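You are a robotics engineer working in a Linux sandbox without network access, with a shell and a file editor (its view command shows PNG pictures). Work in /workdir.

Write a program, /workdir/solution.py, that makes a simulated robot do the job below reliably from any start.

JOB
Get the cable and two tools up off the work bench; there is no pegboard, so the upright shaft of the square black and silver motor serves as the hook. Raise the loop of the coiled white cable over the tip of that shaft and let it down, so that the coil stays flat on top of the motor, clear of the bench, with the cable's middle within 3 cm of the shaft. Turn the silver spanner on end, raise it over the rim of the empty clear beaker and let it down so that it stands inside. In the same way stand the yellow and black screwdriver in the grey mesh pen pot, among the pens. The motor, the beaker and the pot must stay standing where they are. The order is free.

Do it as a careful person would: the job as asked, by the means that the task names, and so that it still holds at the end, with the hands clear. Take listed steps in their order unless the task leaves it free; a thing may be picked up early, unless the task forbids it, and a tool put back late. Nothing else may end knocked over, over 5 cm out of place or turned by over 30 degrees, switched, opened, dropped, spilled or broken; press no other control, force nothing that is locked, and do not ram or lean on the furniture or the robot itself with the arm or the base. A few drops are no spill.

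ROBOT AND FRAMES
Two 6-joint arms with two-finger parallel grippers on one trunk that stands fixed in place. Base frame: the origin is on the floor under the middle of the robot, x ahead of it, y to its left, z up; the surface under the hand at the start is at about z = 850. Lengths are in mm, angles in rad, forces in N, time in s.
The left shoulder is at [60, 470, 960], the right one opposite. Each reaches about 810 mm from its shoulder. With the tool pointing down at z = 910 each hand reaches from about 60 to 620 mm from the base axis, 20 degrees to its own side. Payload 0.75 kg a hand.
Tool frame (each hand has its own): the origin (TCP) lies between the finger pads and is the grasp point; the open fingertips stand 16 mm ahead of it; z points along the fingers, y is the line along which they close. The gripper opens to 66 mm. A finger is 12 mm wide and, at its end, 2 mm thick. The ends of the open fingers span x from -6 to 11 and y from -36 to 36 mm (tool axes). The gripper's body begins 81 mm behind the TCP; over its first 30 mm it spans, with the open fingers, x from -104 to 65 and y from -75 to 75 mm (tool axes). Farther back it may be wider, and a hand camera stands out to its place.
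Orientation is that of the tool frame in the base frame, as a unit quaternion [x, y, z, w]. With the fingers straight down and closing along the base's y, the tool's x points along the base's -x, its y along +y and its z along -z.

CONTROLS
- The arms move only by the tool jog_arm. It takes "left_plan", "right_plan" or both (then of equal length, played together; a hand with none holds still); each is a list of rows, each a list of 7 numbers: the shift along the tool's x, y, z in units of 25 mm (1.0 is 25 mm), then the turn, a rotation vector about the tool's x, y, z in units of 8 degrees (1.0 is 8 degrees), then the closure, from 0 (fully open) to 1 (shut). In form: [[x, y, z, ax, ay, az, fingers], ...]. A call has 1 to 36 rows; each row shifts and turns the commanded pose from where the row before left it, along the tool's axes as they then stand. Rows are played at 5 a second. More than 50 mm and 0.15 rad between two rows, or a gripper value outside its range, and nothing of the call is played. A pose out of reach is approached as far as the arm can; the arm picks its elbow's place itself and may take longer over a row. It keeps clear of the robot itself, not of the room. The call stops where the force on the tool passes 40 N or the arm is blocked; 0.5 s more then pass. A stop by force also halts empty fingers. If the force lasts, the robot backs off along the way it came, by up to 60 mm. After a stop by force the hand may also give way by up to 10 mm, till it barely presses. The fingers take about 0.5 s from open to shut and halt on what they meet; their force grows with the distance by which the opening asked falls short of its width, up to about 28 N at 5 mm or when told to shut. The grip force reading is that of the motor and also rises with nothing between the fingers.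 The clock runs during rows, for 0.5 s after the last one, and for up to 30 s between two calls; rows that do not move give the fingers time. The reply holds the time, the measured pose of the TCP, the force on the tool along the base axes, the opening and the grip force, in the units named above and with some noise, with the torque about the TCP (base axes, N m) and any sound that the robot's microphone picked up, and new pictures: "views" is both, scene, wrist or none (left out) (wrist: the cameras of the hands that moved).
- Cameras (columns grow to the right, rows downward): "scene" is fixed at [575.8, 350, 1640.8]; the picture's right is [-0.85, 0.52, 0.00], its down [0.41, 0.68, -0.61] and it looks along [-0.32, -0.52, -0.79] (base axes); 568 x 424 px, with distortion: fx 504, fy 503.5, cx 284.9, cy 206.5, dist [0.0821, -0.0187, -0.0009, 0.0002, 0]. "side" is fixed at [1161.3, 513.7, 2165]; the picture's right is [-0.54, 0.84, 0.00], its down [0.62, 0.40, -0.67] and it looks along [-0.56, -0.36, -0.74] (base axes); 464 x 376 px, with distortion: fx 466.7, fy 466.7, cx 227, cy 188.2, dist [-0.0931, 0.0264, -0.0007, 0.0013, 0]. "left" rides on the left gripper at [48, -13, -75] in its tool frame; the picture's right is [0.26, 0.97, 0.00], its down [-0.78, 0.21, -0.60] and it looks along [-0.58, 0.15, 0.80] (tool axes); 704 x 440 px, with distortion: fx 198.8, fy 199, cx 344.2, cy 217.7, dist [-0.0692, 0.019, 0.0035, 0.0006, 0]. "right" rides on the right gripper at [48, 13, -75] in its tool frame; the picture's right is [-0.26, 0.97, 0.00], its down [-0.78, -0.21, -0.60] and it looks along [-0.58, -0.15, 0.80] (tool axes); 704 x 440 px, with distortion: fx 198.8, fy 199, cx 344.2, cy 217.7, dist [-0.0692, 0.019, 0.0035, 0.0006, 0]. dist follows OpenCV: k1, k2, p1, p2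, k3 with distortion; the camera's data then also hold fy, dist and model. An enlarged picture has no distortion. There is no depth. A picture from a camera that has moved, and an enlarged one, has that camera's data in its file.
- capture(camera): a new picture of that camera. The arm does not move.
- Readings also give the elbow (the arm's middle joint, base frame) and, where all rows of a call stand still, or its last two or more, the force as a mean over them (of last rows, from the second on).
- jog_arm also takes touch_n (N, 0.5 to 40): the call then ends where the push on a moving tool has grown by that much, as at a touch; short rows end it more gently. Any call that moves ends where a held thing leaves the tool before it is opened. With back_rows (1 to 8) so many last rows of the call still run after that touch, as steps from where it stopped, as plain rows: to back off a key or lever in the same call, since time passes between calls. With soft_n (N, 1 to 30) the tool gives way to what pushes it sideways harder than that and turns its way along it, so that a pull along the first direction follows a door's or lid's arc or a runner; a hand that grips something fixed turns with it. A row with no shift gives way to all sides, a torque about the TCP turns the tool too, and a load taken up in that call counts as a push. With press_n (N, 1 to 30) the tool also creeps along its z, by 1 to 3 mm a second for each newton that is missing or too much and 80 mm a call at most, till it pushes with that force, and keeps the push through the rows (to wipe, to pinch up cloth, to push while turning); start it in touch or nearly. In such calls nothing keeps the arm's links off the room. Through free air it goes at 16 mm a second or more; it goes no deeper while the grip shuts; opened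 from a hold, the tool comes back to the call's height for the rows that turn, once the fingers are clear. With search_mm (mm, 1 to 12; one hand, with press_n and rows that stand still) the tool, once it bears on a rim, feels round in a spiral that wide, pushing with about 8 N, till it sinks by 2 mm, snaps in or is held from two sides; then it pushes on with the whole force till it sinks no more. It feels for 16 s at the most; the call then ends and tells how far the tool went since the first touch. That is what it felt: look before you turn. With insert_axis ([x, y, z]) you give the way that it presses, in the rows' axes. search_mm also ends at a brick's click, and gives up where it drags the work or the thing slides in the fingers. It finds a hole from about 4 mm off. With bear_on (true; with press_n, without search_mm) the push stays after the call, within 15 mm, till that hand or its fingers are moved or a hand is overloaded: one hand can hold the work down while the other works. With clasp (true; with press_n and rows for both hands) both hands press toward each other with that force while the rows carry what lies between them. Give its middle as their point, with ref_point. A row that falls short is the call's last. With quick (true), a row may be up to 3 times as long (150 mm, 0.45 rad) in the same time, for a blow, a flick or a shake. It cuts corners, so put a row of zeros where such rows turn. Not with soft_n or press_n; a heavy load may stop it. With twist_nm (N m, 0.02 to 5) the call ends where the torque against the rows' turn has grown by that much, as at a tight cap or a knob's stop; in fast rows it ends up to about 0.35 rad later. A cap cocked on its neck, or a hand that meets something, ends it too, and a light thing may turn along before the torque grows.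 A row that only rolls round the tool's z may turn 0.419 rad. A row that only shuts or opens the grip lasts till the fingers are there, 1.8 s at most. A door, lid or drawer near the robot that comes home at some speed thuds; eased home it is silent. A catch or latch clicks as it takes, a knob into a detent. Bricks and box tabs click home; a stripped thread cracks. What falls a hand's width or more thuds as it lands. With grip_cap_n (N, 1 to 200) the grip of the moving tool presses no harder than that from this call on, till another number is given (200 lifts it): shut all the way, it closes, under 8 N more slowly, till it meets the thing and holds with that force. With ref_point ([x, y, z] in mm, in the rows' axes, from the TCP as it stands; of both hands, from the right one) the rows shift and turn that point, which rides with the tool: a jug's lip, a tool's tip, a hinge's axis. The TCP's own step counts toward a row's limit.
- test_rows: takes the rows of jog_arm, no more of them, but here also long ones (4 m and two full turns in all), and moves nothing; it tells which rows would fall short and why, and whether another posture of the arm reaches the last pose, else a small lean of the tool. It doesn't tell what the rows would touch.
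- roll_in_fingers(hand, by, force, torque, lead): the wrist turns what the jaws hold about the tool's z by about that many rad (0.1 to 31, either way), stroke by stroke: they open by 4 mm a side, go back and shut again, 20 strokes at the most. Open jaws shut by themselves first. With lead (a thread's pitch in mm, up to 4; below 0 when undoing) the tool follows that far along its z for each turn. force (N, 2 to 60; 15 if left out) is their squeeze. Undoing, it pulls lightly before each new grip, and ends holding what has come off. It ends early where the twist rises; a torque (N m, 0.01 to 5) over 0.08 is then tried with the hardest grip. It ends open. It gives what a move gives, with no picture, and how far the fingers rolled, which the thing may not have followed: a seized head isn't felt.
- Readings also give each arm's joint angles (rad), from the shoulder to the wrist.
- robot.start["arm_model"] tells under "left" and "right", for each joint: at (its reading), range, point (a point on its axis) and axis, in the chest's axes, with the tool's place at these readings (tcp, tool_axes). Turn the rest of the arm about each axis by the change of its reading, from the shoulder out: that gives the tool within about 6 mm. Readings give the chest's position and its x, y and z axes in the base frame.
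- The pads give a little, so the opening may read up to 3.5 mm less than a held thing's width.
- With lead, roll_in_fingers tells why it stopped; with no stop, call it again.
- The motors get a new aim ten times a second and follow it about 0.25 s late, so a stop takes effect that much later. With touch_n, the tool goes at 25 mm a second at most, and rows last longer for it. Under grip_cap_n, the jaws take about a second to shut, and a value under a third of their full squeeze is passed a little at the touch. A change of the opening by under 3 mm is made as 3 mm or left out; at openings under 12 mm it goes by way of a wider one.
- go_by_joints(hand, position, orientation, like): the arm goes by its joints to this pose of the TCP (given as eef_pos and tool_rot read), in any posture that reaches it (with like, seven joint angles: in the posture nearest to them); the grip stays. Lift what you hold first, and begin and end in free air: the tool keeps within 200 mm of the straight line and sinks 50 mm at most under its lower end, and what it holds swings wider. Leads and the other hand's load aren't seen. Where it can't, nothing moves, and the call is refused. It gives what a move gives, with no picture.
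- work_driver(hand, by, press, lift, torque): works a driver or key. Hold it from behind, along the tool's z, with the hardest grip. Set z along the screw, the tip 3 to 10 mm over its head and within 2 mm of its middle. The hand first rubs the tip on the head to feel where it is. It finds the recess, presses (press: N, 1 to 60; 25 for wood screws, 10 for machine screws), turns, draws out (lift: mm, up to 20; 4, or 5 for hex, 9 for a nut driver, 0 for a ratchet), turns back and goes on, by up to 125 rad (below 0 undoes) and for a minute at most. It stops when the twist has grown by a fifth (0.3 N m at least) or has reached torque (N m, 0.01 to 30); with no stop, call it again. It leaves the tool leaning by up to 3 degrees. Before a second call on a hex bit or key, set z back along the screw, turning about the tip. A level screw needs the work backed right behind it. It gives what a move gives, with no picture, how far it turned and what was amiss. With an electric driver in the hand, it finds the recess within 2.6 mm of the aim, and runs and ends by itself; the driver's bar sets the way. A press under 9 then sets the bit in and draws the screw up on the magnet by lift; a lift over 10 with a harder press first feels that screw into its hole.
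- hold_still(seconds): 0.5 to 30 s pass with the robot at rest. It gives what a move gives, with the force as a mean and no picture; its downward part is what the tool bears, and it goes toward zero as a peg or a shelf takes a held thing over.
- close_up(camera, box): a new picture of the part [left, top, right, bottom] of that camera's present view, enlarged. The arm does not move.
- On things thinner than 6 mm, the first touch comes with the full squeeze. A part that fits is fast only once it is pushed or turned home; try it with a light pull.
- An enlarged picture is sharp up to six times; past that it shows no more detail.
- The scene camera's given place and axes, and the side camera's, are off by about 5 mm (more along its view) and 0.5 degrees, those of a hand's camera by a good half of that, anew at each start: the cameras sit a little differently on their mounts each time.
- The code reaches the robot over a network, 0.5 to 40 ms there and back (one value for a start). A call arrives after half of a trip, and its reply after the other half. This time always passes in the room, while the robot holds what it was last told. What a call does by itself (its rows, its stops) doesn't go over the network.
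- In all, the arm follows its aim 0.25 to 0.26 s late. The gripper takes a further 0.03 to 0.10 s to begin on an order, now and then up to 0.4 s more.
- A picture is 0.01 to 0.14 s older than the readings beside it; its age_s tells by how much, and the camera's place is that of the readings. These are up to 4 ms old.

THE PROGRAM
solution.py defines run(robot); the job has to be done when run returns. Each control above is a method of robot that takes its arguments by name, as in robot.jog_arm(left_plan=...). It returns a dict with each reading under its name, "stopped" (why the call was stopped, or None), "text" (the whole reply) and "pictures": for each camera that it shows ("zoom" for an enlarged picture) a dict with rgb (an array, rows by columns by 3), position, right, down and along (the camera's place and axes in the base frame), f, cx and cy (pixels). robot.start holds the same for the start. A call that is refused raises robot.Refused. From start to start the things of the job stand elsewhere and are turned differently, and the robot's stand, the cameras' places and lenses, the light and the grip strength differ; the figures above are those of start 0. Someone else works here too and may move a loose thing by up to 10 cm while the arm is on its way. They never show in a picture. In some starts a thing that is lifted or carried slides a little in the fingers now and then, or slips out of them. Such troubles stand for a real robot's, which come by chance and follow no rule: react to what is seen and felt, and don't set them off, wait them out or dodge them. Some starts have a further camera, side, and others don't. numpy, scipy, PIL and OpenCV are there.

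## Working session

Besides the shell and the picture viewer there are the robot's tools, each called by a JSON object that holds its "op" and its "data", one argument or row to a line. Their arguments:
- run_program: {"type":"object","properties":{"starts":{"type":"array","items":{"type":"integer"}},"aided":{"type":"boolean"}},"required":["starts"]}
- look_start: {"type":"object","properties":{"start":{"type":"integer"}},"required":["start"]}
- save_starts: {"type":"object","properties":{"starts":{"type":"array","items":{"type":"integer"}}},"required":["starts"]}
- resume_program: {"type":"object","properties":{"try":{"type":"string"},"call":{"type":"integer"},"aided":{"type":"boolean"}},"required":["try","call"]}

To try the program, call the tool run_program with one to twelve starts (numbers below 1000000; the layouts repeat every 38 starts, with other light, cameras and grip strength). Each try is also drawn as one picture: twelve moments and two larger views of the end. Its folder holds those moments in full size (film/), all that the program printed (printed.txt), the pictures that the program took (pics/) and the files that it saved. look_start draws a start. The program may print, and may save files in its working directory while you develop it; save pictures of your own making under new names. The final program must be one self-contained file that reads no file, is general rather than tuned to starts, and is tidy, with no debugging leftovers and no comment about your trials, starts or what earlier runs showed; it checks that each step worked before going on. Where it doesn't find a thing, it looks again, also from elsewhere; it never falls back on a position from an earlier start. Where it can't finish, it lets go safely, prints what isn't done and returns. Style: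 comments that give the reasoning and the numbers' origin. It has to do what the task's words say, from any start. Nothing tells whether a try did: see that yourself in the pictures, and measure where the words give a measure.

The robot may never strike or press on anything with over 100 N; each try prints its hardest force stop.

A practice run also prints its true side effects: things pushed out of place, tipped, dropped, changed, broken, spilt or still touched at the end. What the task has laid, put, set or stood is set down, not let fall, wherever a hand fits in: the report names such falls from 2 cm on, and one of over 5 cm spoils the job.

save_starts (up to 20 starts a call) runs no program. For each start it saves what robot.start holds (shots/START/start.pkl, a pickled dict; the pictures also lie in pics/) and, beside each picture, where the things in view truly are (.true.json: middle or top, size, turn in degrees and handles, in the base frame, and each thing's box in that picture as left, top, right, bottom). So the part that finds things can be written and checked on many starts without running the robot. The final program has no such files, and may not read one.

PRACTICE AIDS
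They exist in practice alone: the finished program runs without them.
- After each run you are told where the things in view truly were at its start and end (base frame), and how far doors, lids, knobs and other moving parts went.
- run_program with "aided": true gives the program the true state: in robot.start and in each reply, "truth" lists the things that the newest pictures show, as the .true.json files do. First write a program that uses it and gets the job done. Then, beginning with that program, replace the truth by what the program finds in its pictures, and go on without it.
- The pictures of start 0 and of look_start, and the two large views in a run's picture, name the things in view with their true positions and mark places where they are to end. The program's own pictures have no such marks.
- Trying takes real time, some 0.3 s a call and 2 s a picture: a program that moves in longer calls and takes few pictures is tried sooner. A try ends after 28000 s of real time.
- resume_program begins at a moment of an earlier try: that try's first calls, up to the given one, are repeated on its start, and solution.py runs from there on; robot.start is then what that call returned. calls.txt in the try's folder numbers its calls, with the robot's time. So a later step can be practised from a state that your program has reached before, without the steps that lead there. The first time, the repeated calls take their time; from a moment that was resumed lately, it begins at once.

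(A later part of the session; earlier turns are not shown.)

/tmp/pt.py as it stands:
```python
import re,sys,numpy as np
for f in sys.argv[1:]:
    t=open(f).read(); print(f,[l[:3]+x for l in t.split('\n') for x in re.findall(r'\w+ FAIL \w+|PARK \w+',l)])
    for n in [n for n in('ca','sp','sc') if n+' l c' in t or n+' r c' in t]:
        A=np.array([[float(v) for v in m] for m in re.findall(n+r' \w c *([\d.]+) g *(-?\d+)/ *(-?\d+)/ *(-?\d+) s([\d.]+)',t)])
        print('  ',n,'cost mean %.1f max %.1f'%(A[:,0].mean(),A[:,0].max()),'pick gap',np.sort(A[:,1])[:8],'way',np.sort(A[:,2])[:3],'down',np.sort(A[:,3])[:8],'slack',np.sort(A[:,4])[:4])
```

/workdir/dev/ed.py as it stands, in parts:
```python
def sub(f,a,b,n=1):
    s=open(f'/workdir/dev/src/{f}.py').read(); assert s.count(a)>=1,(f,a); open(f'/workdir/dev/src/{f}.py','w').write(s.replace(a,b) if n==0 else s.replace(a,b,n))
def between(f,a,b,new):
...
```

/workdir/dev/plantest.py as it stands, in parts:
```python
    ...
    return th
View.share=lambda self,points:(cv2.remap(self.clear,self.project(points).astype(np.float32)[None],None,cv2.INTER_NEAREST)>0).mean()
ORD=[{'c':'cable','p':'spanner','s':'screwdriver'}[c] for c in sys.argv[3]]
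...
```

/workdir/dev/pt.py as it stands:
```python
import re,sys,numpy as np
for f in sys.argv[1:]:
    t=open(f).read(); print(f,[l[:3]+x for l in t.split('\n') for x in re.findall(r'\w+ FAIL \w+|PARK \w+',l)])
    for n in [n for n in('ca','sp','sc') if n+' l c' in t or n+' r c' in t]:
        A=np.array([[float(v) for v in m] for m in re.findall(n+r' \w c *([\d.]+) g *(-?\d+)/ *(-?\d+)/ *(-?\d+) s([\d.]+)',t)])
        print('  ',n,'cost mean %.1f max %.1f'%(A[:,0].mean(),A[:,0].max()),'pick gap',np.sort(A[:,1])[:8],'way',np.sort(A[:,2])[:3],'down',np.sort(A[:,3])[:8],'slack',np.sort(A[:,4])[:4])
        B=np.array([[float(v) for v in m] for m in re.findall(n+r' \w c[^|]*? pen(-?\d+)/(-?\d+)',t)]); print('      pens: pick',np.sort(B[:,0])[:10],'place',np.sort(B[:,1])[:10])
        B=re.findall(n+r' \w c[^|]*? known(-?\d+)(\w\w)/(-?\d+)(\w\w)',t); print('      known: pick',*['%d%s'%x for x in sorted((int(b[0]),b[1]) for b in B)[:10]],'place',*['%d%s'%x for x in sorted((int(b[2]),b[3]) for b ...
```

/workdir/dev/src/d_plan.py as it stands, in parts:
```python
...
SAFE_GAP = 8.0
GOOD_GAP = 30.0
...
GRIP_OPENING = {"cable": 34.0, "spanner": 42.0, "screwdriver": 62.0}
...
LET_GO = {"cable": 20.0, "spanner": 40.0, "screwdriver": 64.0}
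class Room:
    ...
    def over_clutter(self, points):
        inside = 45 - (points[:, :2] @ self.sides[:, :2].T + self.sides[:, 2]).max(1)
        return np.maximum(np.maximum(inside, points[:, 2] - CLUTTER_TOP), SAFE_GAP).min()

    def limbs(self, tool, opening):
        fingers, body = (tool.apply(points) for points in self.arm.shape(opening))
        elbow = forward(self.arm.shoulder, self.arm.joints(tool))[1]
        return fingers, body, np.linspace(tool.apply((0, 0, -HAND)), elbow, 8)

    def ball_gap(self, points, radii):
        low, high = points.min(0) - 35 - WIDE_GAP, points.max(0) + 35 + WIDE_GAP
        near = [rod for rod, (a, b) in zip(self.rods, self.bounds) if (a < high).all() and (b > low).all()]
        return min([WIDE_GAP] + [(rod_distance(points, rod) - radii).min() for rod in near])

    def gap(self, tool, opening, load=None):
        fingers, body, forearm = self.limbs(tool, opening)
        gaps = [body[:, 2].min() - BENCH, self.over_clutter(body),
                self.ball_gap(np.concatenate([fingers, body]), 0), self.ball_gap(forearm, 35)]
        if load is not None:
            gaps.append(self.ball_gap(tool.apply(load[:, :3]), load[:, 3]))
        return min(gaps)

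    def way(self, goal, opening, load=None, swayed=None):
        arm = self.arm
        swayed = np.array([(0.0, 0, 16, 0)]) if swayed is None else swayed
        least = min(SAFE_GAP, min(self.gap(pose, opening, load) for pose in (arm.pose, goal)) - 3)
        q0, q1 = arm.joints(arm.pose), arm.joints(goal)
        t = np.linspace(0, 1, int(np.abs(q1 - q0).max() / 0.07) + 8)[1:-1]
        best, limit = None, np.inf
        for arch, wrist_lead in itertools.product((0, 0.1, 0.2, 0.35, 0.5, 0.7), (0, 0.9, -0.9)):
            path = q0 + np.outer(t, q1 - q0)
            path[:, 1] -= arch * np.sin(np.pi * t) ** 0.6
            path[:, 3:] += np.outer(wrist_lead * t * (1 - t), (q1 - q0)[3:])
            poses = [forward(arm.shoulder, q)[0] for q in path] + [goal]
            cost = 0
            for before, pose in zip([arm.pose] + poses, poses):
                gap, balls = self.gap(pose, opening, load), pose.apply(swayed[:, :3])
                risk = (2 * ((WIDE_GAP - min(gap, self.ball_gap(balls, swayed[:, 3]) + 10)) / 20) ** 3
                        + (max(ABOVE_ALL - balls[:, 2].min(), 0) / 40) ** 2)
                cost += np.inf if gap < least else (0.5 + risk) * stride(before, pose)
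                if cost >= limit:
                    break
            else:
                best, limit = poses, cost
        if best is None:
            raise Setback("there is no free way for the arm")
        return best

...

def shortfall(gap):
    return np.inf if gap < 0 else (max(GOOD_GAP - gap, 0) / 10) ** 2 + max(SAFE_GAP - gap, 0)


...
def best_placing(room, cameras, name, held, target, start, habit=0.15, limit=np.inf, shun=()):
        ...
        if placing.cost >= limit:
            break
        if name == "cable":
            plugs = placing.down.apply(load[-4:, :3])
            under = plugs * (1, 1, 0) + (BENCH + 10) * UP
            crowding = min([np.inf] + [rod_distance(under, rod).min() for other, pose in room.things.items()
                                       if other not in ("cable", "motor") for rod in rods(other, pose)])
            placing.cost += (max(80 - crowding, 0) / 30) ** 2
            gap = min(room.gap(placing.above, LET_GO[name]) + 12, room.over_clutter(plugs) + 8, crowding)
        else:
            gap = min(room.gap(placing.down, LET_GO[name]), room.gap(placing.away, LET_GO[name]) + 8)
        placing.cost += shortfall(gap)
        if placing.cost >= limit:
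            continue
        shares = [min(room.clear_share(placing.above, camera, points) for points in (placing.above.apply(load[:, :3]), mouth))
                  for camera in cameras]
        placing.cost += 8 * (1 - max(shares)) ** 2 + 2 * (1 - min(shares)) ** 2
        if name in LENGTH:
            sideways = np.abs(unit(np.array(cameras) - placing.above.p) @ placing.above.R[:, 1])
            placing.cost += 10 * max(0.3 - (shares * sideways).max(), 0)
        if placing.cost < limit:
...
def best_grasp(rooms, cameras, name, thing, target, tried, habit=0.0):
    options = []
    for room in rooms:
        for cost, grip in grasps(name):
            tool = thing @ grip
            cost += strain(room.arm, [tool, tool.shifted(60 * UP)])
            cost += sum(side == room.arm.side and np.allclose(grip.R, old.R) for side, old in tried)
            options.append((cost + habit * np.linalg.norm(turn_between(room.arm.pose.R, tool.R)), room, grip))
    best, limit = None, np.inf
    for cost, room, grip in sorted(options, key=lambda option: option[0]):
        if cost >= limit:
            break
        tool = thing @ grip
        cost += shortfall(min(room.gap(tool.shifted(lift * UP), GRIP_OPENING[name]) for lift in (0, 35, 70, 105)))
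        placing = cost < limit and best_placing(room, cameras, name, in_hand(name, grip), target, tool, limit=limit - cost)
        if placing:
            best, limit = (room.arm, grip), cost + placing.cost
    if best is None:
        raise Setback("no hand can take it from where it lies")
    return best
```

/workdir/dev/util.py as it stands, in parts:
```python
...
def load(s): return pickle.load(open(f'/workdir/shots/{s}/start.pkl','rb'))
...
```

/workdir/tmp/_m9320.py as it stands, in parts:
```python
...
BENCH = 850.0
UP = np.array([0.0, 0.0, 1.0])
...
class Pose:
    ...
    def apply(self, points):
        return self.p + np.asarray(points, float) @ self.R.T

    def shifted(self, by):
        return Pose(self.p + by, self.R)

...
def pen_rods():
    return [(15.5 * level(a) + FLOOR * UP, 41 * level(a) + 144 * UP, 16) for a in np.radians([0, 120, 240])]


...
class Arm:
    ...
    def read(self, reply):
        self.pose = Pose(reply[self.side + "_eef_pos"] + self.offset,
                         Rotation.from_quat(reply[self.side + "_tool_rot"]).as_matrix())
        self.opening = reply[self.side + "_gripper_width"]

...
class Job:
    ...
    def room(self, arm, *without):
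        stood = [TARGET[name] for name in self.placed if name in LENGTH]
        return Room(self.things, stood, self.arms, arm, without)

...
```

```bash
cd /workdir/dev; cat > /tmp/p1.py <<'E'
import sys; sys.path.insert(0,'/workdir/dev')
from ed import *
s=open('src/d_plan.py').read()
a=s.index('    def gap(self, tool'); b=s.index('    def way(self')
s=s[:a]+'''    def gaps(self, tool, opening, load=None):
        fingers, body, forearm = self.limbs(tool, opening)
        to_things = min(self.ball_gap(np.concatenate([fingers, body]), 0), self.ball_gap(forearm, 35))
        if load is not None:
            to_things = min(to_things, self.ball_gap(tool.apply(load[:, :3]), load[:, 3]))
        return np.array([to_things, min(body[:, 2].min() - BENCH, self.over_clutter(body))])

'''+s[b:]
open('src/d_plan.py','w').write(s)
sub('d_plan','min(self.gap(pose, opening, load) for pose in (arm.pose, goal)) - 3)','min(self.gaps(pose, opening, load).min() for pose in (arm.pose, goal)) - 3)')
sub('d_plan','gap, balls = self.gap(pose, opening, load), pose','gap, balls = self.gaps(pose, opening, load).min(), pose')
sub('d_plan','''def shortfall(gap):
    return np.inf if gap < 0 else (max(GOOD_GAP - gap, 0) / 10) ** 2 + max(SAFE_GAP - gap, 0)''','''def shortfall(*gaps):
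    least = np.min(gaps, 0)
    return np.inf if least.min() < 0 else ((np.maximum(GOOD_GAP - least, 0) / 10) ** 2 + np.maximum(SAFE_GAP - least, 0)).sum()''')
sub('d_plan','''            gap = min(room.gap(placing.above, LET_GO[name]) + 12, room.over_clutter(plugs) + 8, crowding)
        else:
            gap = min(room.gap(placing.down, LET_GO[name]), room.gap(placing.away, LET_GO[name]) + 8)
        placing.cost += shortfall(gap)
''','''            placing.cost += shortfall(room.gaps(placing.above, LET_GO[name]) + 12, (crowding, room.over_clutter(plugs) + 8))
        else:
            placing.cost += shortfall(room.gaps(placing.down, LET_GO[name]),
                                      *(room.gaps(pose, LET_GO[name]) + 10 for pose in (placing.eased, placing.away)))
''')
sub('d_plan','shortfall(min(room.gap(tool.shifted(lift * UP), GRIP_OPENING[name]) for lift in (0, 35, 70, 105)))','shortfall(*(room.gaps(tool.shifted(lift * UP), GRIP_OPENING[name]) for lift in (0, 35, 70, 105)))')
sub('a_geom','144 * UP, 16)','144 * UP, 14)')
s=open('plantest.py').read()
s=s.replace("View.share=","Room.gap=lambda s,*a:s.gaps(*a).min()\nView.share=")
open('plantest.py','w').write(s)
E
python /tmp/p1.py; time python plantest.py 2 'range(38)' cps > /tmp/f2; python pt.py /tmp/f2
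```

```text
/tmp/f2 []
   ca cost mean 1.1 max 2.9 pick gap [21. 22. 23. 24. 24. 26. 26. 27.] way [12. 24. 27.] down [0. 0. 0. 0. 0. 0. 0. 0.] slack [0.2  0.21 0.28 0.31]
      pens: pick [29. 32. 36. 38. 38. 38. 40. 41. 41. 43.] place [15. 23. 27. 29. 29. 32. 35. 42. 42. 46.]
      known: pick 23be 23mo 24be 27po 27sp 29sp 30po 31po 32sc 34mo place 16be 19be 20po 29be 30po 32po 33be 39be 39po 47be
   sp cost mean 1.5 max 5.8 pick gap [ 5.  8. 14. 15. 17. 17. 17. 17.] way [33. 33. 33.] down [10. 12. 12. 14. 15. 15. 15. 15.] slack [0.24 0.28 0.36 0.37]
      pens: pick [ 93.  96. 137. 145. 150. 159. 163. 168. 169. 174.] place [ 35.  74.  82.  96. 104. 144. 156. 158. 160. 162.]
      known: pick 12ca 15be 15mo 17be 18be 20be 21be 21be 22be 22ca place 10be 12be 12be 16be 16be 16be 16be 16be 16be 17be
   sc cost mean 2.6 max 4.8 pick gap [ 8.  8.  8. 11. 11. 11. 12. 12.] way [18. 18. 18.] down [10. 11. 12. 13. 14. 14. 14. 14.] slack [0.23 0.27 0.3  0.33]
      pens: pick [17. 29. 32. 33. 34. 35. 36. 38. 39. 41.] place [ 5.  8.  9.  9. 11. 11. 12. 12. 12. 12.]
      known: pick 18po 24po 25po 30po 30po 35po 36po 39po 40po 43po place 15po 16po 29po 32po 32po 33po 33po 33po 33po 33po
real	1m42.846s
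user	3m17.129s
sys	0m0.111s
```

```bash
cd /workdir/dev; ls; cat mk.sh; wc -l src/*; cat src/a_geom* src/b_see*
```

```text
aided.py
base0.py
bias.py
cases.py
dbg.py
downs.py
ed.py
ev.py
evglob.py
exp1.py
exp2.py
fin.py
geo.py
grips.py
hand.py
hit.py
hov.py
hov2.py
hov3.py
hov4.py
hv.py
inhand.py
ip.py
ip2.py
ip3.py
lg.py
logger.py
mk.sh
mod.py
only.sh
park.py
pens.py
plantest.py
pt.py
rel.py
rel2.py
rel3.py
rel4.py
rel5.py
sfm.py
sg.py
sg2.py
sg3.py
src
src_old1
src_v11
src_v15
src_v9
sv.py
t1.py
t2.py
t3.py
t4.py
t5.py
t6.py
t7.py
t8.py
tc.py
td.py
tr.py
trace.py
tune.py
util.py
zv.py
#!/bin/bash
# usage: mk.sh [log|scene|final]
cd /workdir/dev
for f in a_geom b_see c_arm d_plan e_job; do cat src/$f.py; echo; echo; done > ../solution.py
[ "$1" != final ] && cat logger.py >> ../solution.py
[ "$1" = scene ] && sed -i 's/^_SCENE_ONLY=False/_SCENE_ONLY=True/' ../solution.py
python -m py_compile ../solution.py && wc -l ../solution.py
  183 src/a_geom.py
  336 src/b_see.py
  113 src/c_arm.py
  253 src/d_plan.py
  415 src/e_job.py
 1300 total
import itertools
from dataclasses import dataclass

import cv2
import numpy as np
from scipy.spatial import ConvexHull
from scipy.spatial.transform import Rotation

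BENCH = 850.0
UP = np.array([0.0, 0.0, 1.0])
RING_R, RING_TUBE, RING_TO_MIDDLE = 30.0, 5.5, 21.5
MOTOR_H, SHAFT_H = 70.0, 94.0
RIM_H, FLOOR = 96.0, 4.0
LENGTH = {"spanner": 172.0, "screwdriver": 204.0}
REST = {"cable": 6.0, "spanner": 4.0, "screwdriver": 15.0}
TARGET = {"cable": "motor", "spanner": "beaker", "screwdriver": "pot"}


def unit(v):
    return v / np.linalg.norm(v, axis=-1, keepdims=True)


def level(angle):
    return np.array([np.cos(angle), np.sin(angle), 0.0])


def bearing(v):
    return np.arctan2(v[1], v[0])


def rot_y(a):
    c, s = np.cos(a), np.sin(a)
    return np.array([[c, 0, s], [0, 1, 0], [-s, 0, c]])


def rot_z(a):
    c, s = np.cos(a), np.sin(a)
    return np.array([[c, -s, 0], [s, c, 0], [0, 0, 1]])


def turn(vector):
    return Rotation.from_rotvec(vector).as_matrix()


def turn_between(a, b):
    return Rotation.from_matrix(b @ a.T).as_rotvec()


def flat_distance(a, b):
    return np.linalg.norm((a - b)[:2])


@dataclass
class Pose:
    p: np.ndarray
    R: np.ndarray

    def __matmul__(self, other):
        return Pose(self.p + self.R @ other.p, self.R @ other.R)

    def inverse(self):
        return Pose(-self.R.T @ self.p, self.R.T)

    def apply(self, points):
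        return self.p + np.asarray(points, float) @ self.R.T

    def shifted(self, by):
        return Pose(self.p + by, self.R)

    def toward(self, other, t):
        return Pose(self.p + t * (other.p - self.p), turn(t * turn_between(self.R, other.R)) @ self.R)


def long_end(name, held):
    return 1 if name == "screwdriver" or held.R[:, 0] @ held.p > 0 else -1


def tool_ends(name, held):
    return np.outer((1, -1), (long_end(name, held) * LENGTH[name] / 2, 0, 0))


def pivoted(name, held, droop, swing=0.0):
    hinge = np.array([0, 0, 16 - REST[name]])
    R = rot_z(swing) @ rot_y(-np.sign(long_end(name, held) * held.R[0, 0]) * droop)
    return Pose(hinge - R @ hinge, R) @ held


def stride(a, b):
    return max(np.linalg.norm(b.p - a.p), 240 * np.linalg.norm(turn_between(a.R, b.R))) + 1e-6


def pen_rods():
    return [(15.5 * level(a) + FLOOR * UP, 41 * level(a) + 144 * UP, 14) for a in np.radians([0, 120, 240])]


BODY = {
    "cable": [((0, 0, -6), (0, 0, 8), 35), ((35, 12, 0), (88, 12, 0), 7), ((35, -12, 0), (88, -12, 0), 7)],
    "spanner": [((-87, 0, 0), (87, 0, 0), 6), ((-73, 0, -3), (-73, 0, 4), 15), ((77, 0, -3), (77, 0, 5), 11)],
    "screwdriver": [((-102, 0, 0), (6, 0, 0), 17), ((6, 0, 0), (102, 0, 0), 3)],
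    "motor": [((0, 0, 0), (0, 0, MOTOR_H), 38), ((0, 0, 0), (0, 0, SHAFT_H), 4)],
    "beaker": [((0, 0, 0), (0, 0, 95), 38)],
    "pot": [((0, 0, 0), (0, 0, 98), 41)] + pen_rods(),
    "stood tool": [((0, 0, 95), (0, 0, 195), 70)],
}


def rods(name, pose):
    return [(pose.apply(a), pose.apply(b), r) for a, b, r in BODY[name]]


def rod_distance(points, rod):
    a, b, radius = rod
    length = np.linalg.norm(b - a)
    offset = points - (a + b) / 2
    along = offset @ ((b - a) / length)
    radial = np.sqrt(np.maximum((offset ** 2).sum(-1) - along ** 2, 0)) - radius
    axial = np.abs(along) - length / 2
    return np.hypot(np.maximum(radial, 0), np.maximum(axial, 0)) + np.minimum(np.maximum(radial, axial), 0)


def carried_balls(name):
    if name == "cable":
        ring = [(*RING_R * level(a), RING_TUBE) for a in np.arange(12) * np.pi / 6]
        return np.array(ring + [(x, y, 0, 6) for x in (58, 80) for y in (-13, 13)])
    half = LENGTH[name] / 2
    return np.array([(x, 0, 0, (17 if x < 11 else 3) if name == "screwdriver" else 10)
                     for x in np.linspace(-half + 10, half - 4, 12)])


UPPER_ARM, FOREARM, HAND, KINK = 305.9, 300.0, 199.7, 0.1974
JOINT_LOW = np.array([-3.05, -1.81, 0.55, -3.05, 0.2, -3.05])
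JOINT_HIGH = np.array([3.05, 1.22, 2.75, 3.05, 2.19, 3.05])


def forward(shoulder, q):
    heading = rot_z(q[0])
    elbow = shoulder + UPPER_ARM * (heading @ rot_y(q[1] + KINK))[:, 2]
    forearm = heading @ rot_y(q[1] + q[2])
    R = forearm @ rot_z(q[3]) @ rot_y(q[4]) @ rot_z(q[5])
    return Pose(elbow + FOREARM * forearm[:, 2] + HAND * R[:, 2], R), elbow


def inverse(shoulder, pose):
    w = pose.p - HAND * pose.R[:, 2] - shoulder
    bend = np.arccos(np.clip((w @ w - UPPER_ARM ** 2 - FOREARM ** 2) / (2 * UPPER_ARM * FOREARM), -1, 1))
    lift = (np.arctan2(np.hypot(w[0], w[1]), w[2]) - KINK
            - np.arctan2(FOREARM * np.sin(bend), UPPER_ARM + FOREARM * np.cos(bend)))
    M = (rot_z(bearing(w)) @ rot_y(lift + bend + KINK)).T @ pose.R
    return np.array([bearing(w), lift, bend + KINK, np.arctan2(M[1, 2], M[0, 2]),
                     np.arccos(np.clip(M[2, 2], -1, 1)), np.arctan2(M[2, 1], -M[2, 0])])


def joint_room(q):
    return min((q - JOINT_LOW).min(), (JOINT_HIGH - q).min())


def pointing(heading, lean=0.0, flipped=False):
    return rot_z(heading) @ rot_y(np.pi - lean) @ rot_z(np.pi * flipped)


def hand_blocks(side, opening):
    def block(*ends):
        return np.array([[x, y, end[4]] for end in ends for x in end[:2] for y in end[2:4]], float)

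    blocks = []
    for sign in (1, -1):
        tip, root = sign * (opening / 2 + np.array([[0, 2], [0, 21]]))
        blocks += [block((-5, 7, *tip, 16), (-29, 31, *root, -50)), block((-29, 31, *root, -50), (-24, 26, *root, -81))]
    y = 13 if side == "right" else -13
    return blocks + [block((-27, 27, -75, 75, -81), (-27, 27, -75, 75, -106)),
                     block((46, 65, y - 9, y + 9, -73), (27, 65, y - 9, y + 9, -95)),
                     block((-104, -60, -22, 22, -88), (-104, -25, -22, 22, -132)),
                     block((-25, 25, -30, 30, -106), (-25, 25, -30, 30, -220))]


def fill(block, spacing=16):
    corners = block.reshape(2, 2, 2, 3)
    weights = []
    for axis in range(3):
        edge = np.linalg.norm(np.diff(corners, axis=axis), axis=-1).max()
        t = np.linspace(0, 1, int(edge / spacing) + 2)
        weights.append(np.stack([1 - t, t], 1))
    return np.einsum("ai,bj,ck,ijkx->abcx", *weights, corners).reshape(-1, 3)
EDGE, EDGE_ACROSS, LIGHT, SHINE, SHADE, YELLOW, CAP, NEW = range(8)


def silhouette(project, shape, solids):
    mask = np.zeros(shape, np.uint8)
    for points in solids:
        pixels = project(points)
        pixels = pixels[pixels[:, 0] > -1e4]
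        if len(pixels) > 2:
            cv2.fillConvexPoly(mask, cv2.convexHull(pixels.round().astype(np.int32)), 1)
    return mask


def disc(radius):
    return cv2.getStructuringElement(cv2.MORPH_ELLIPSE, (2 * round(radius) + 1,) * 2)


class View:
    def __init__(self, picture, hidden=(), erased=()):
        self.rgb = picture["rgb"]
        self.place = np.array(picture["position"], float)
        self.axes = np.array([picture[key] for key in ("right", "down", "along")], float)
        self.focal = np.array([picture["f"], picture.get("fy", picture["f"])])
        self.centre = np.array([picture["cx"], picture["cy"]])
        self.dist = picture.get("dist", np.zeros(5))
        self.size = np.array(self.rgb.shape[1::-1])
        self.clear = 1 - silhouette(self.project, self.rgb.shape[:2], hidden)
        if len(erased):
            gone = silhouette(self.project, self.rgb.shape[:2], erased)[..., None]
            self.rgb = np.where(gone, cv2.medianBlur(self.rgb, 121), self.rgb)

    def project(self, points):
        seen = (np.asarray(points, float) - self.place) @ self.axes.T
        x, y = np.moveaxis(seen[..., :2] / np.maximum(seen[..., 2:], 1e-3), -1, 0)
        k1, k2, p1, p2, k3 = self.dist
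        r2 = x * x + y * y
        gain = 1 + r2 * (k1 + r2 * (k2 + r2 * k3))
        bent = np.stack([x * gain + 2 * p1 * x * y + p2 * (r2 + 2 * x * x),
                         y * gain + 2 * p2 * x * y + p1 * (r2 + 2 * y * y)], -1)
        limit = 2.2 * ((np.maximum(self.centre, self.size - self.centre) / self.focal) ** 2).sum()
        return np.where((r2 < limit)[..., None], self.centre + self.focal * bent, -1e5)


def blur(image, sigma):
    return cv2.GaussianBlur(image, (0, 0), sigma)


def cues(log, earlier, clear, grain):
    usual = (log[clear] if clear.any() else log[0])[::7]
    bright = edged = blur(log.mean(2), 0.7)
    new = np.zeros_like(bright)
    if earlier is not None:
        change = blur(log - earlier, 0.8)
        change -= cv2.medianBlur(np.clip(128.5 + 200 * change, 0, 255).astype(np.uint8), 61) / np.float32(200) - 0.64
        edged = change.mean(2)
        new = np.clip((np.sqrt((change ** 2).mean(2)) - 0.03) / 0.15, 0, 1)
    gx, gy = (cv2.Sobel(edged, cv2.CV_32F, *order, scale=1 / 8) for order in ((1, 0), (0, 1)))
    xx, yy, xy = (blur(product, 0.9) for product in (gx * gx, gy * gy, gx * gy))
    energy = xx + yy + 0.02 ** 2
    light = np.tanh((bright - np.median(usual.mean(1))) / 0.5)
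    shine, shade = (np.tanh(cv2.morphologyEx(bright, hat, disc(4 / grain)) / 0.1)
                    for hat in (cv2.MORPH_TOPHAT, cv2.MORPH_BLACKHAT))
    r, g, b = np.moveaxis(blur(log, 1.0) - np.median(usual - usual.mean(1, keepdims=True), 0), -1, 0)
    yellow = np.clip((g - b - np.abs(r - g - 0.1) - 0.1) / 0.25, 0, 1)
    cap = np.clip((np.maximum(r - np.maximum(g, b), b - r) - 0.15) / 0.25, 0, 1)
    return (xx - yy) / energy, 2 * xy / energy, light, shine, shade, yellow, cap, new


class Patch:
    def __init__(self, view, centre, radius, earlier=None):
        self.place = view.place
        along = unit(centre - view.place)
        right = unit(np.cross(view.axes[1], along))
        self.axes = np.array([right, np.cross(along, right), along])
        distance = np.linalg.norm(centre - view.place)
        grain = np.clip(distance / view.focal[0], 1.0, 1.8)
        self.focal, self.half = distance / grain, int(radius / grain)
        steps = np.arange(-self.half, self.half + 1) / self.focal
        rays = along + steps[None, :, None] * right + steps[:, None, None] * self.axes[1]

        def resample(source):
            pixels = source.project(source.place + rays).astype(np.float32)
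            shrink = source.focal[0] / self.focal
            rgb = blur(source.rgb, 0.4 * shrink) if shrink > 1.3 else source.rgb
            rgb = cv2.remap(rgb, pixels, None, cv2.INTER_LINEAR, borderMode=cv2.BORDER_REPLICATE)
            clear = cv2.erode(cv2.remap(source.clear, pixels, None, cv2.INTER_NEAREST), np.ones((5, 5), np.uint8))
            return np.log(rgb + np.float32(12)), clear > 0

        self.log, clear = resample(view)
        earlier, was_clear = resample(earlier) if earlier else (None, True)
        clear &= was_clear
        clear[[0, -1]] = clear[:, [0, -1]] = False
        self.clear = clear.astype(np.float32)
        self.cues = np.concatenate([cue * clear for cue in cues(self.log, earlier, clear, grain)]).astype(np.float32)

    def project(self, points):
        seen = (points - self.place) @ self.axes.T
        return (self.half + self.focal * seen[..., :2] / np.maximum(seen[..., 2:], 1)).astype(np.float32)

    def share(self, points):
        return float(cv2.remap(self.clear, self.project(points)[None], None, cv2.INTER_NEAREST).mean())

    def score(self, model, R, places):
        points, tangents = model.points @ R.T, model.tangents @ R.T
        rays = points + places.mean(0) - self.place
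        across = unit(np.cross(tangents, rays) + 1e-9)
        points = points + model.offsets[:, None] * across + model.lifts[:, None] * np.cross(tangents, across)
        points, rays, tangents = points @ self.axes.T, rays @ self.axes.T, tangents @ self.axes.T
        run = tangents[:, :2] * rays[:, 2:] - rays[:, :2] * tangents[:, 2:]
        double = 2 * np.arctan2(run[:, 1], run[:, 0])
        weights = model.weights * np.select([model.cues == EDGE, model.cues == EDGE_ACROSS],
                                            [-np.cos(double), -np.sin(double)], 1)
        origins, points = ((places - self.place) @ self.axes.T).astype(np.float32), points.astype(np.float32)
        scale = np.float32(self.focal) / np.maximum(origins[:, 2:] + points[:, 2], 1)
        u = (origins[:, :1] + points[:, 0]) * scale + self.half
        v = np.clip((origins[:, 1:2] + points[:, 1]) * scale + self.half, 0, 2 * self.half)
        v += (model.cues * (2 * self.half + 1)).astype(np.float32)
        return cv2.remap(self.cues, u, v, cv2.INTER_LINEAR) @ weights.astype(np.float32)


def segment(a, b, count, thick=0):
    points = np.linspace(a, b, count)
    return [(point, unit(points[-1] - points[0]), thick) for point in points]


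def axis(low, high, count, thick=0, y=0, z=0):
    return segment((low, y, z), (high, y, z), count, thick)


def circle(centre, radius, count, span=(0, 360)):
    angles = np.radians(span[0] + (np.arange(count) + 0.5) / count * (span[1] - span[0]))
    return [(centre + radius * level(a), level(a + np.pi / 2), 0) for a in angles]


def square(half, z, count):
    corners = [half * 2 ** 0.5 * level(a) + z * UP for a in np.radians([45, 135, 225, 315, 45])]
    return [spot for a, b in zip(corners, corners[1:]) for spot in segment(a + (b - a) / 6, b + (a - b) / 6, count)]


def pens(low, high, count):
    return [spot for a, b, _ in pen_rods() for spot in segment(a + low * (b - a), a + high * (b - a), count)]


class Model:
    def __init__(self, period, *parts):
        rows, self.marks = [], []
        for spots, *marks in parts:
            for cue, offset, weight in marks:
                self.marks.append((cue, offset, weight))
                sides = {-offset, offset}
                channels = (EDGE, EDGE_ACROSS) if cue == EDGE else (cue,)
                rows += [(*point, *tangent, side, max(thick ** 2 - side ** 2, 0) ** 0.5, channel,
                          weight / len(spots) / len(sides), len(self.marks) - 1)
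                         for (point, tangent, thick), side, channel in itertools.product(spots, sides, channels)]
        table = np.array(rows)
        self.points, self.tangents = table[:, :3], table[:, 3:6]
        self.offsets, self.lifts, self.cues = table[:, 6], table[:, 7], table[:, 8].astype(int)
        counted = (self.cues != EDGE_ACROSS) & (table[:, 9] > 0)
        self.weights = table[:, 9] / table[counted, 9].sum()
        self.part = table[:, 10].astype(int)
        self.outline = self.points[counted]
        self.reach = np.hypot(*self.outline[:, :2].T).max()
        self.period = np.radians(period)


def handle(x):
    return [(axis(x - 93, x - 87, 2, 14), (YELLOW, 6, 2), (YELLOW, 24, -2)),
            (axis(x - 74, x - 28, 3, 15), (YELLOW, 0, -2.5)),
            (axis(x - 16, x, 2, 13), (YELLOW, 7, 3), (YELLOW, 21, -2)),
            (axis(x - 112, x + 16, 2), (YELLOW, 0, -1.5))]


MODELS = {
    "cable": Model(
        360,
        (circle((0, 0, 0), RING_R, 14, (-70, 250)), (EDGE, RING_TUBE, 3), (LIGHT, 0, 4), (LIGHT, 10, -4)),
        (axis(57, 71, 2, y=12.5) + axis(57, 71, 2, y=-12.5), (EDGE, 6, 1.2), (LIGHT, 0, 1.8), (LIGHT, 12, -1))),
    "spanner": Model(
        360,
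        (segment((-52, 7.5, 0), (60, 5.2, 0), 7) + segment((-52, -7.5, 0), (60, -5.2, 0), 7), (EDGE, 0, 2)),
        (axis(-52, 60, 6), (LIGHT, 2, 1.5), (SHINE, 3, 1), (LIGHT, 11, -0.7), (EDGE, 19, -0.5), (YELLOW, 0, -2)),
        (axis(-115, -97, 2) + axis(97, 115, 2), (EDGE, 5, -0.7)),
        (circle((75.5, 0, 1), 8.5, 8, (-140, 140)), (EDGE, 0, 2), (SHINE, 0, 0.3)),
        (circle((75.5, 0, 1), 2, 2), (SHINE, 0, -0.4), (SHADE, 0, 1)),
        (circle((-72, 0, 0), 12.5, 3, (50, 145)) + circle((-72, 0, 0), 12.5, 3, (-145, -50)),
         (EDGE, 0, 0.7), (SHINE, 0, 1.2), (LIGHT, 0, 0.3))),
    "spanner on edge": Model(
        360,
        (segment((-48, 0, 16), (58, 0, 13), 9), (SHINE, 0, 3), (LIGHT, 0, 3), (LIGHT, 7, -2.5), (EDGE, 2, 2), (YELLOW, 0, -2)),
        (axis(-76, -64, 2, z=22) + axis(71, 79, 2, z=17), (SHINE, 1, 1.5), (LIGHT, 0, 0.5), (EDGE, 4, 1)),
        (axis(-110, -93, 3, z=14) + axis(93, 110, 3, z=14), (EDGE, 2, -1), (SHINE, 0, -1))),
    "screwdriver": Model(
        360,
        *handle(0),
        (axis(-75, -30, 4, 15), (LIGHT, 6, -0.5)),
        (axis(-85, -35, 4), (EDGE, 16.5, 0.8)),
        (axis(14, 82, 7), (EDGE, 2, 2.4), (SHINE, 0, 1.8))),
    "motor": Model(
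        90,
        (square(27, MOTOR_H - 1, 3), (EDGE, 0, 4)),
        (square(21, MOTOR_H, 2), (LIGHT, 0, 3)),
        (square(34, MOTOR_H - 4, 2), (LIGHT, 0, -2)),
        (square(27, 3, 2), (EDGE, 0, 1.5)),
        (square(24, 35, 2), (LIGHT, 0, -1)),
        (segment((0, 0, MOTOR_H + 5), (0, 0, SHAFT_H - 4), 2), (EDGE, 3.5, 1.3), (SHADE, 3, 0.7))),
    "beaker": Model(
        0,
        (circle((0, 0, 95), 34, 24), (EDGE, 0, 2.5), (SHADE, 0, 5), (SHADE, 4, -2.5), (SHINE, 0, -1)),
        (circle((0, 0, 2), 32, 12), (EDGE, 0, 1.2)),
        (segment((0, 0, 15), (0, 0, 80), 5), (EDGE, 32.5, 1.7), (SHADE, 32.5, 0.5))),
    "pot": Model(
        120,
        (circle((0, 0, 97), 39, 20), (EDGE, 0, 3), (SHINE, 0, 4), (SHINE, 4.5, -1.5)),
        (circle((0, 0, 3), 39, 12), (EDGE, 0, 2.5)),
        (pens(0.8, 0.95, 2), (CAP, 0, 3), (CAP, 10, -2), (EDGE, 4, 1.5), (LIGHT, 0, -1.5)),
        (pens(0.25, 0.65, 3), (EDGE, 3, 1.5), (LIGHT, 0, 1))),
}


RAISED = {
    "cable": MODELS["cable"],
    "spanner": Model(
        360,
        (segment((-52, 7, 0), (60, 5.2, 0), 7) + segment((-52, -7, 0), (60, -5.2, 0), 7), (EDGE, 1, 3)),
        (axis(-52, 60, 10), (NEW, 0, 4), (NEW, 13, -3)),
        (circle((75.5, 0, 1), 8.5, 8), (NEW, 0, 1.5)),
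        (circle((-72, 0, 0), 11.5, 3, (50, 145)) + circle((-72, 0, 0), 11.5, 3, (-145, -50)), (NEW, 0, 1.5)),
        (axis(-114, -98, 3) + axis(98, 114, 3), (NEW, 0, -2), (NEW, 8, -2))),
    "screwdriver": Model(
        360,
        *handle(-6),
        (axis(22, 96, 8), (EDGE, 2, 2.5), (NEW, 0, 2.5), (NEW, 8, -2), (YELLOW, 0, -2)),
        (axis(95, 100, 2), (NEW, 0, 1)),
        (axis(106, 116, 3), (NEW, 0, -1))),
}
STOOD = {
    "spanner": Model(
        360,
        (axis(-55, -25, 5), (NEW, 0, 4), (NEW, 15, -3), (EDGE, 5, 2)),
        (axis(-80, -62, 4), (NEW, 5, 4), (NEW, 22, -3)),
        (axis(-15, 60, 6), (NEW, 0, 2), (EDGE, 5, 1)),
        (axis(-114, -98, 3), (NEW, 0, -2))),
    "screwdriver": Model(
        360,
        (axis(-95, -87, 2, 14), (YELLOW, 7, 3), (YELLOW, 26, -2)),
        (axis(-16, 0, 2, 13), (YELLOW, 6, 2)),
        (axis(-78, -24, 5), (NEW, 8, 2), (NEW, 25, -1.5), (EDGE, 16, 1))),
}


def grid(spans, steps):
    axes = [np.arange(-int(span / step), int(span / step) + 1) * step for span, step in zip(spans, steps)]
    return np.stack(np.meshgrid(*axes, indexing="ij"), -1).reshape(-1, len(axes))


def fit(patches, model, pose, shift, twist, step=3.0, doubt=0.02):
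    spans = np.array([*shift, *twist], float)
    steps = step * np.array([1, 1, 1, *[1 / model.reach] * 3])
    best, window = np.zeros(6), spans
    for _ in range(3):
        moves, turns = best[:3] + grid(window[:3], steps[:3]), best[3:] + grid(window[3:], steps[3:])
        scores = np.array([sum(patch.score(model, R, pose.p + moves) for patch in patches) for R in turn(turns) @ pose.R])
        away = ((moves / (spans[:3] + 1e-9)) ** 2).sum(1) + ((turns / (spans[3:] + 1e-9)) ** 2).sum(1)[:, None]
        k, n = np.unravel_index(np.argmax(scores - doubt * away), scores.shape)
        best = np.concatenate([moves[n], turns[k]])
        window, steps = 1.01 * steps * (spans > 0), steps / 2
    return float(scores[k, n]), Pose(pose.p + best[:3], turn(best[3:]) @ pose.R)


def search(patch, model, centre, spans, count=8):
    found = []
    step = 6.0 / model.reach
    yaws = np.linspace(0, model.period, int(model.period / step) + 1, endpoint=False)
    tiles = np.ceil(np.array(spans) / 72).astype(int)
    half = np.array(spans) / tiles
    for i, j in np.ndindex(*tiles):
        places = centre + (*((2 * np.array([i, j]) + 1 - tiles) * half), 0) + grid((*(half + 2), 0), (4, 4, 1))
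        if patch.share(places[::37]) == 0:
            continue
        scores = np.array([patch.score(model, rot_z(yaw), places) for yaw in yaws])
        best, turned = scores.max(0), scores.argmax(0)
        for _ in range(3):
            n = best.argmax()
            found.append((best[n], Pose(places[n], rot_z(yaws[turned[n]]))))
            best[np.linalg.norm(places - places[n], axis=1) < 12] = -1
    found.sort(key=lambda item: -item[0])
    twist = (0, 0, step if model.period else 0)
    return sorted((fit([patch], model, pose, (4, 4, 0), twist, 2.0, 0) for _, pose in found[:count]), key=lambda item: -item[0])


def share(patch, model, pose):
    return patch.share(pose.apply(model.outline))


def find_hand(patches, tcp, solids, height):
    moves = grid((48, 48, height), (2, 2, 4))
    scores = -0.05 * ((moves / (48, 48, 20)) ** 2).sum(1)
    for patch in patches:
        hand, whole = (silhouette(patch.project, patch.clear.shape, part) for part in (solids[:5], solids))
        fringe = cv2.dilate(hand, disc(9)) > whole
        template = (hand / max(hand.sum(), 1) - fringe / max(fringe.sum(), 1)).astype(np.float32)
        new = np.split(patch.cues, 8)[NEW] - patch.clear / 2
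        match = cv2.matchTemplate(np.pad(new, 80), template, cv2.TM_CCORR)
        scores += cv2.remap(match, 80 + patch.project(tcp + moves)[None] - patch.project(tcp), None, cv2.INTER_LINEAR)[0]
    return scores.max() / len(patches), moves[scores.argmax()]


def find_held(patches, name, tool, held, resting):
    model = (STOOD if resting and name == "screwdriver" else RAISED)[name]
    doubt = 0.8 if resting else 0.2
    height = 6 * (len(patches) > 1 and not resting)
    found = []
    moves = grid((20, 8, 8), (5, 4, 4))
    away = 0.02 * ((moves / (20, 8, 8)) ** 2).sum(1)
    for droop, swing in itertools.product(np.radians(np.arange(-72, 73, 4)), np.radians([-6, -3, 0, 3, 6])):
        slipped = pivoted(name, held, droop, swing)
        if long_end(name, held) * slipped.R[2, 0] > -0.6:
            pose = tool @ slipped
            places = pose.p + np.outer(moves[:, 0], pose.R[:, 0]) + moves[:, [1, 2, 0]] * (1, 1, 0)
            scores = sum(patch.score(model, pose.R, places) for patch in patches) - away - doubt * abs(droop)
            found.append((scores.max(), Pose(places[scores.argmax()], pose.R)))
    return fit(patches, model, max(found, key=lambda item: item[0])[1], (5, 5, height), (0.06, 0.06, 0.06))


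def find_stood(patches, name, foot):
    found = []
    feet = grid((36, 36, 0), (4, 4, 1))
    for heading, lean in np.radians(list(itertools.product(range(0, 360, 10), range(5, 46, 5)))):
        R = rot_z(heading) @ rot_y(lean + np.pi / 2)
        lifted = max(92 - 72 / np.tan(lean), 0)
        at_rim = feet + (92 - lifted) * np.tan(lean) * level(heading)
        inside = np.maximum(np.linalg.norm(feet, axis=1), np.linalg.norm(at_rim, axis=1)) < 41
        places = foot + feet[inside] + lifted * UP - LENGTH[name] / 2 * R[:, 0]
        scores = sum(patch.score(STOOD[name], R, places) for patch in patches)
        found.append((scores.max(), Pose(places[scores.argmax()], R)))
    return fit(patches, STOOD[name], max(found, key=lambda item: item[0])[1], (4, 4, 4), (0.06, 0.06, 0))
```

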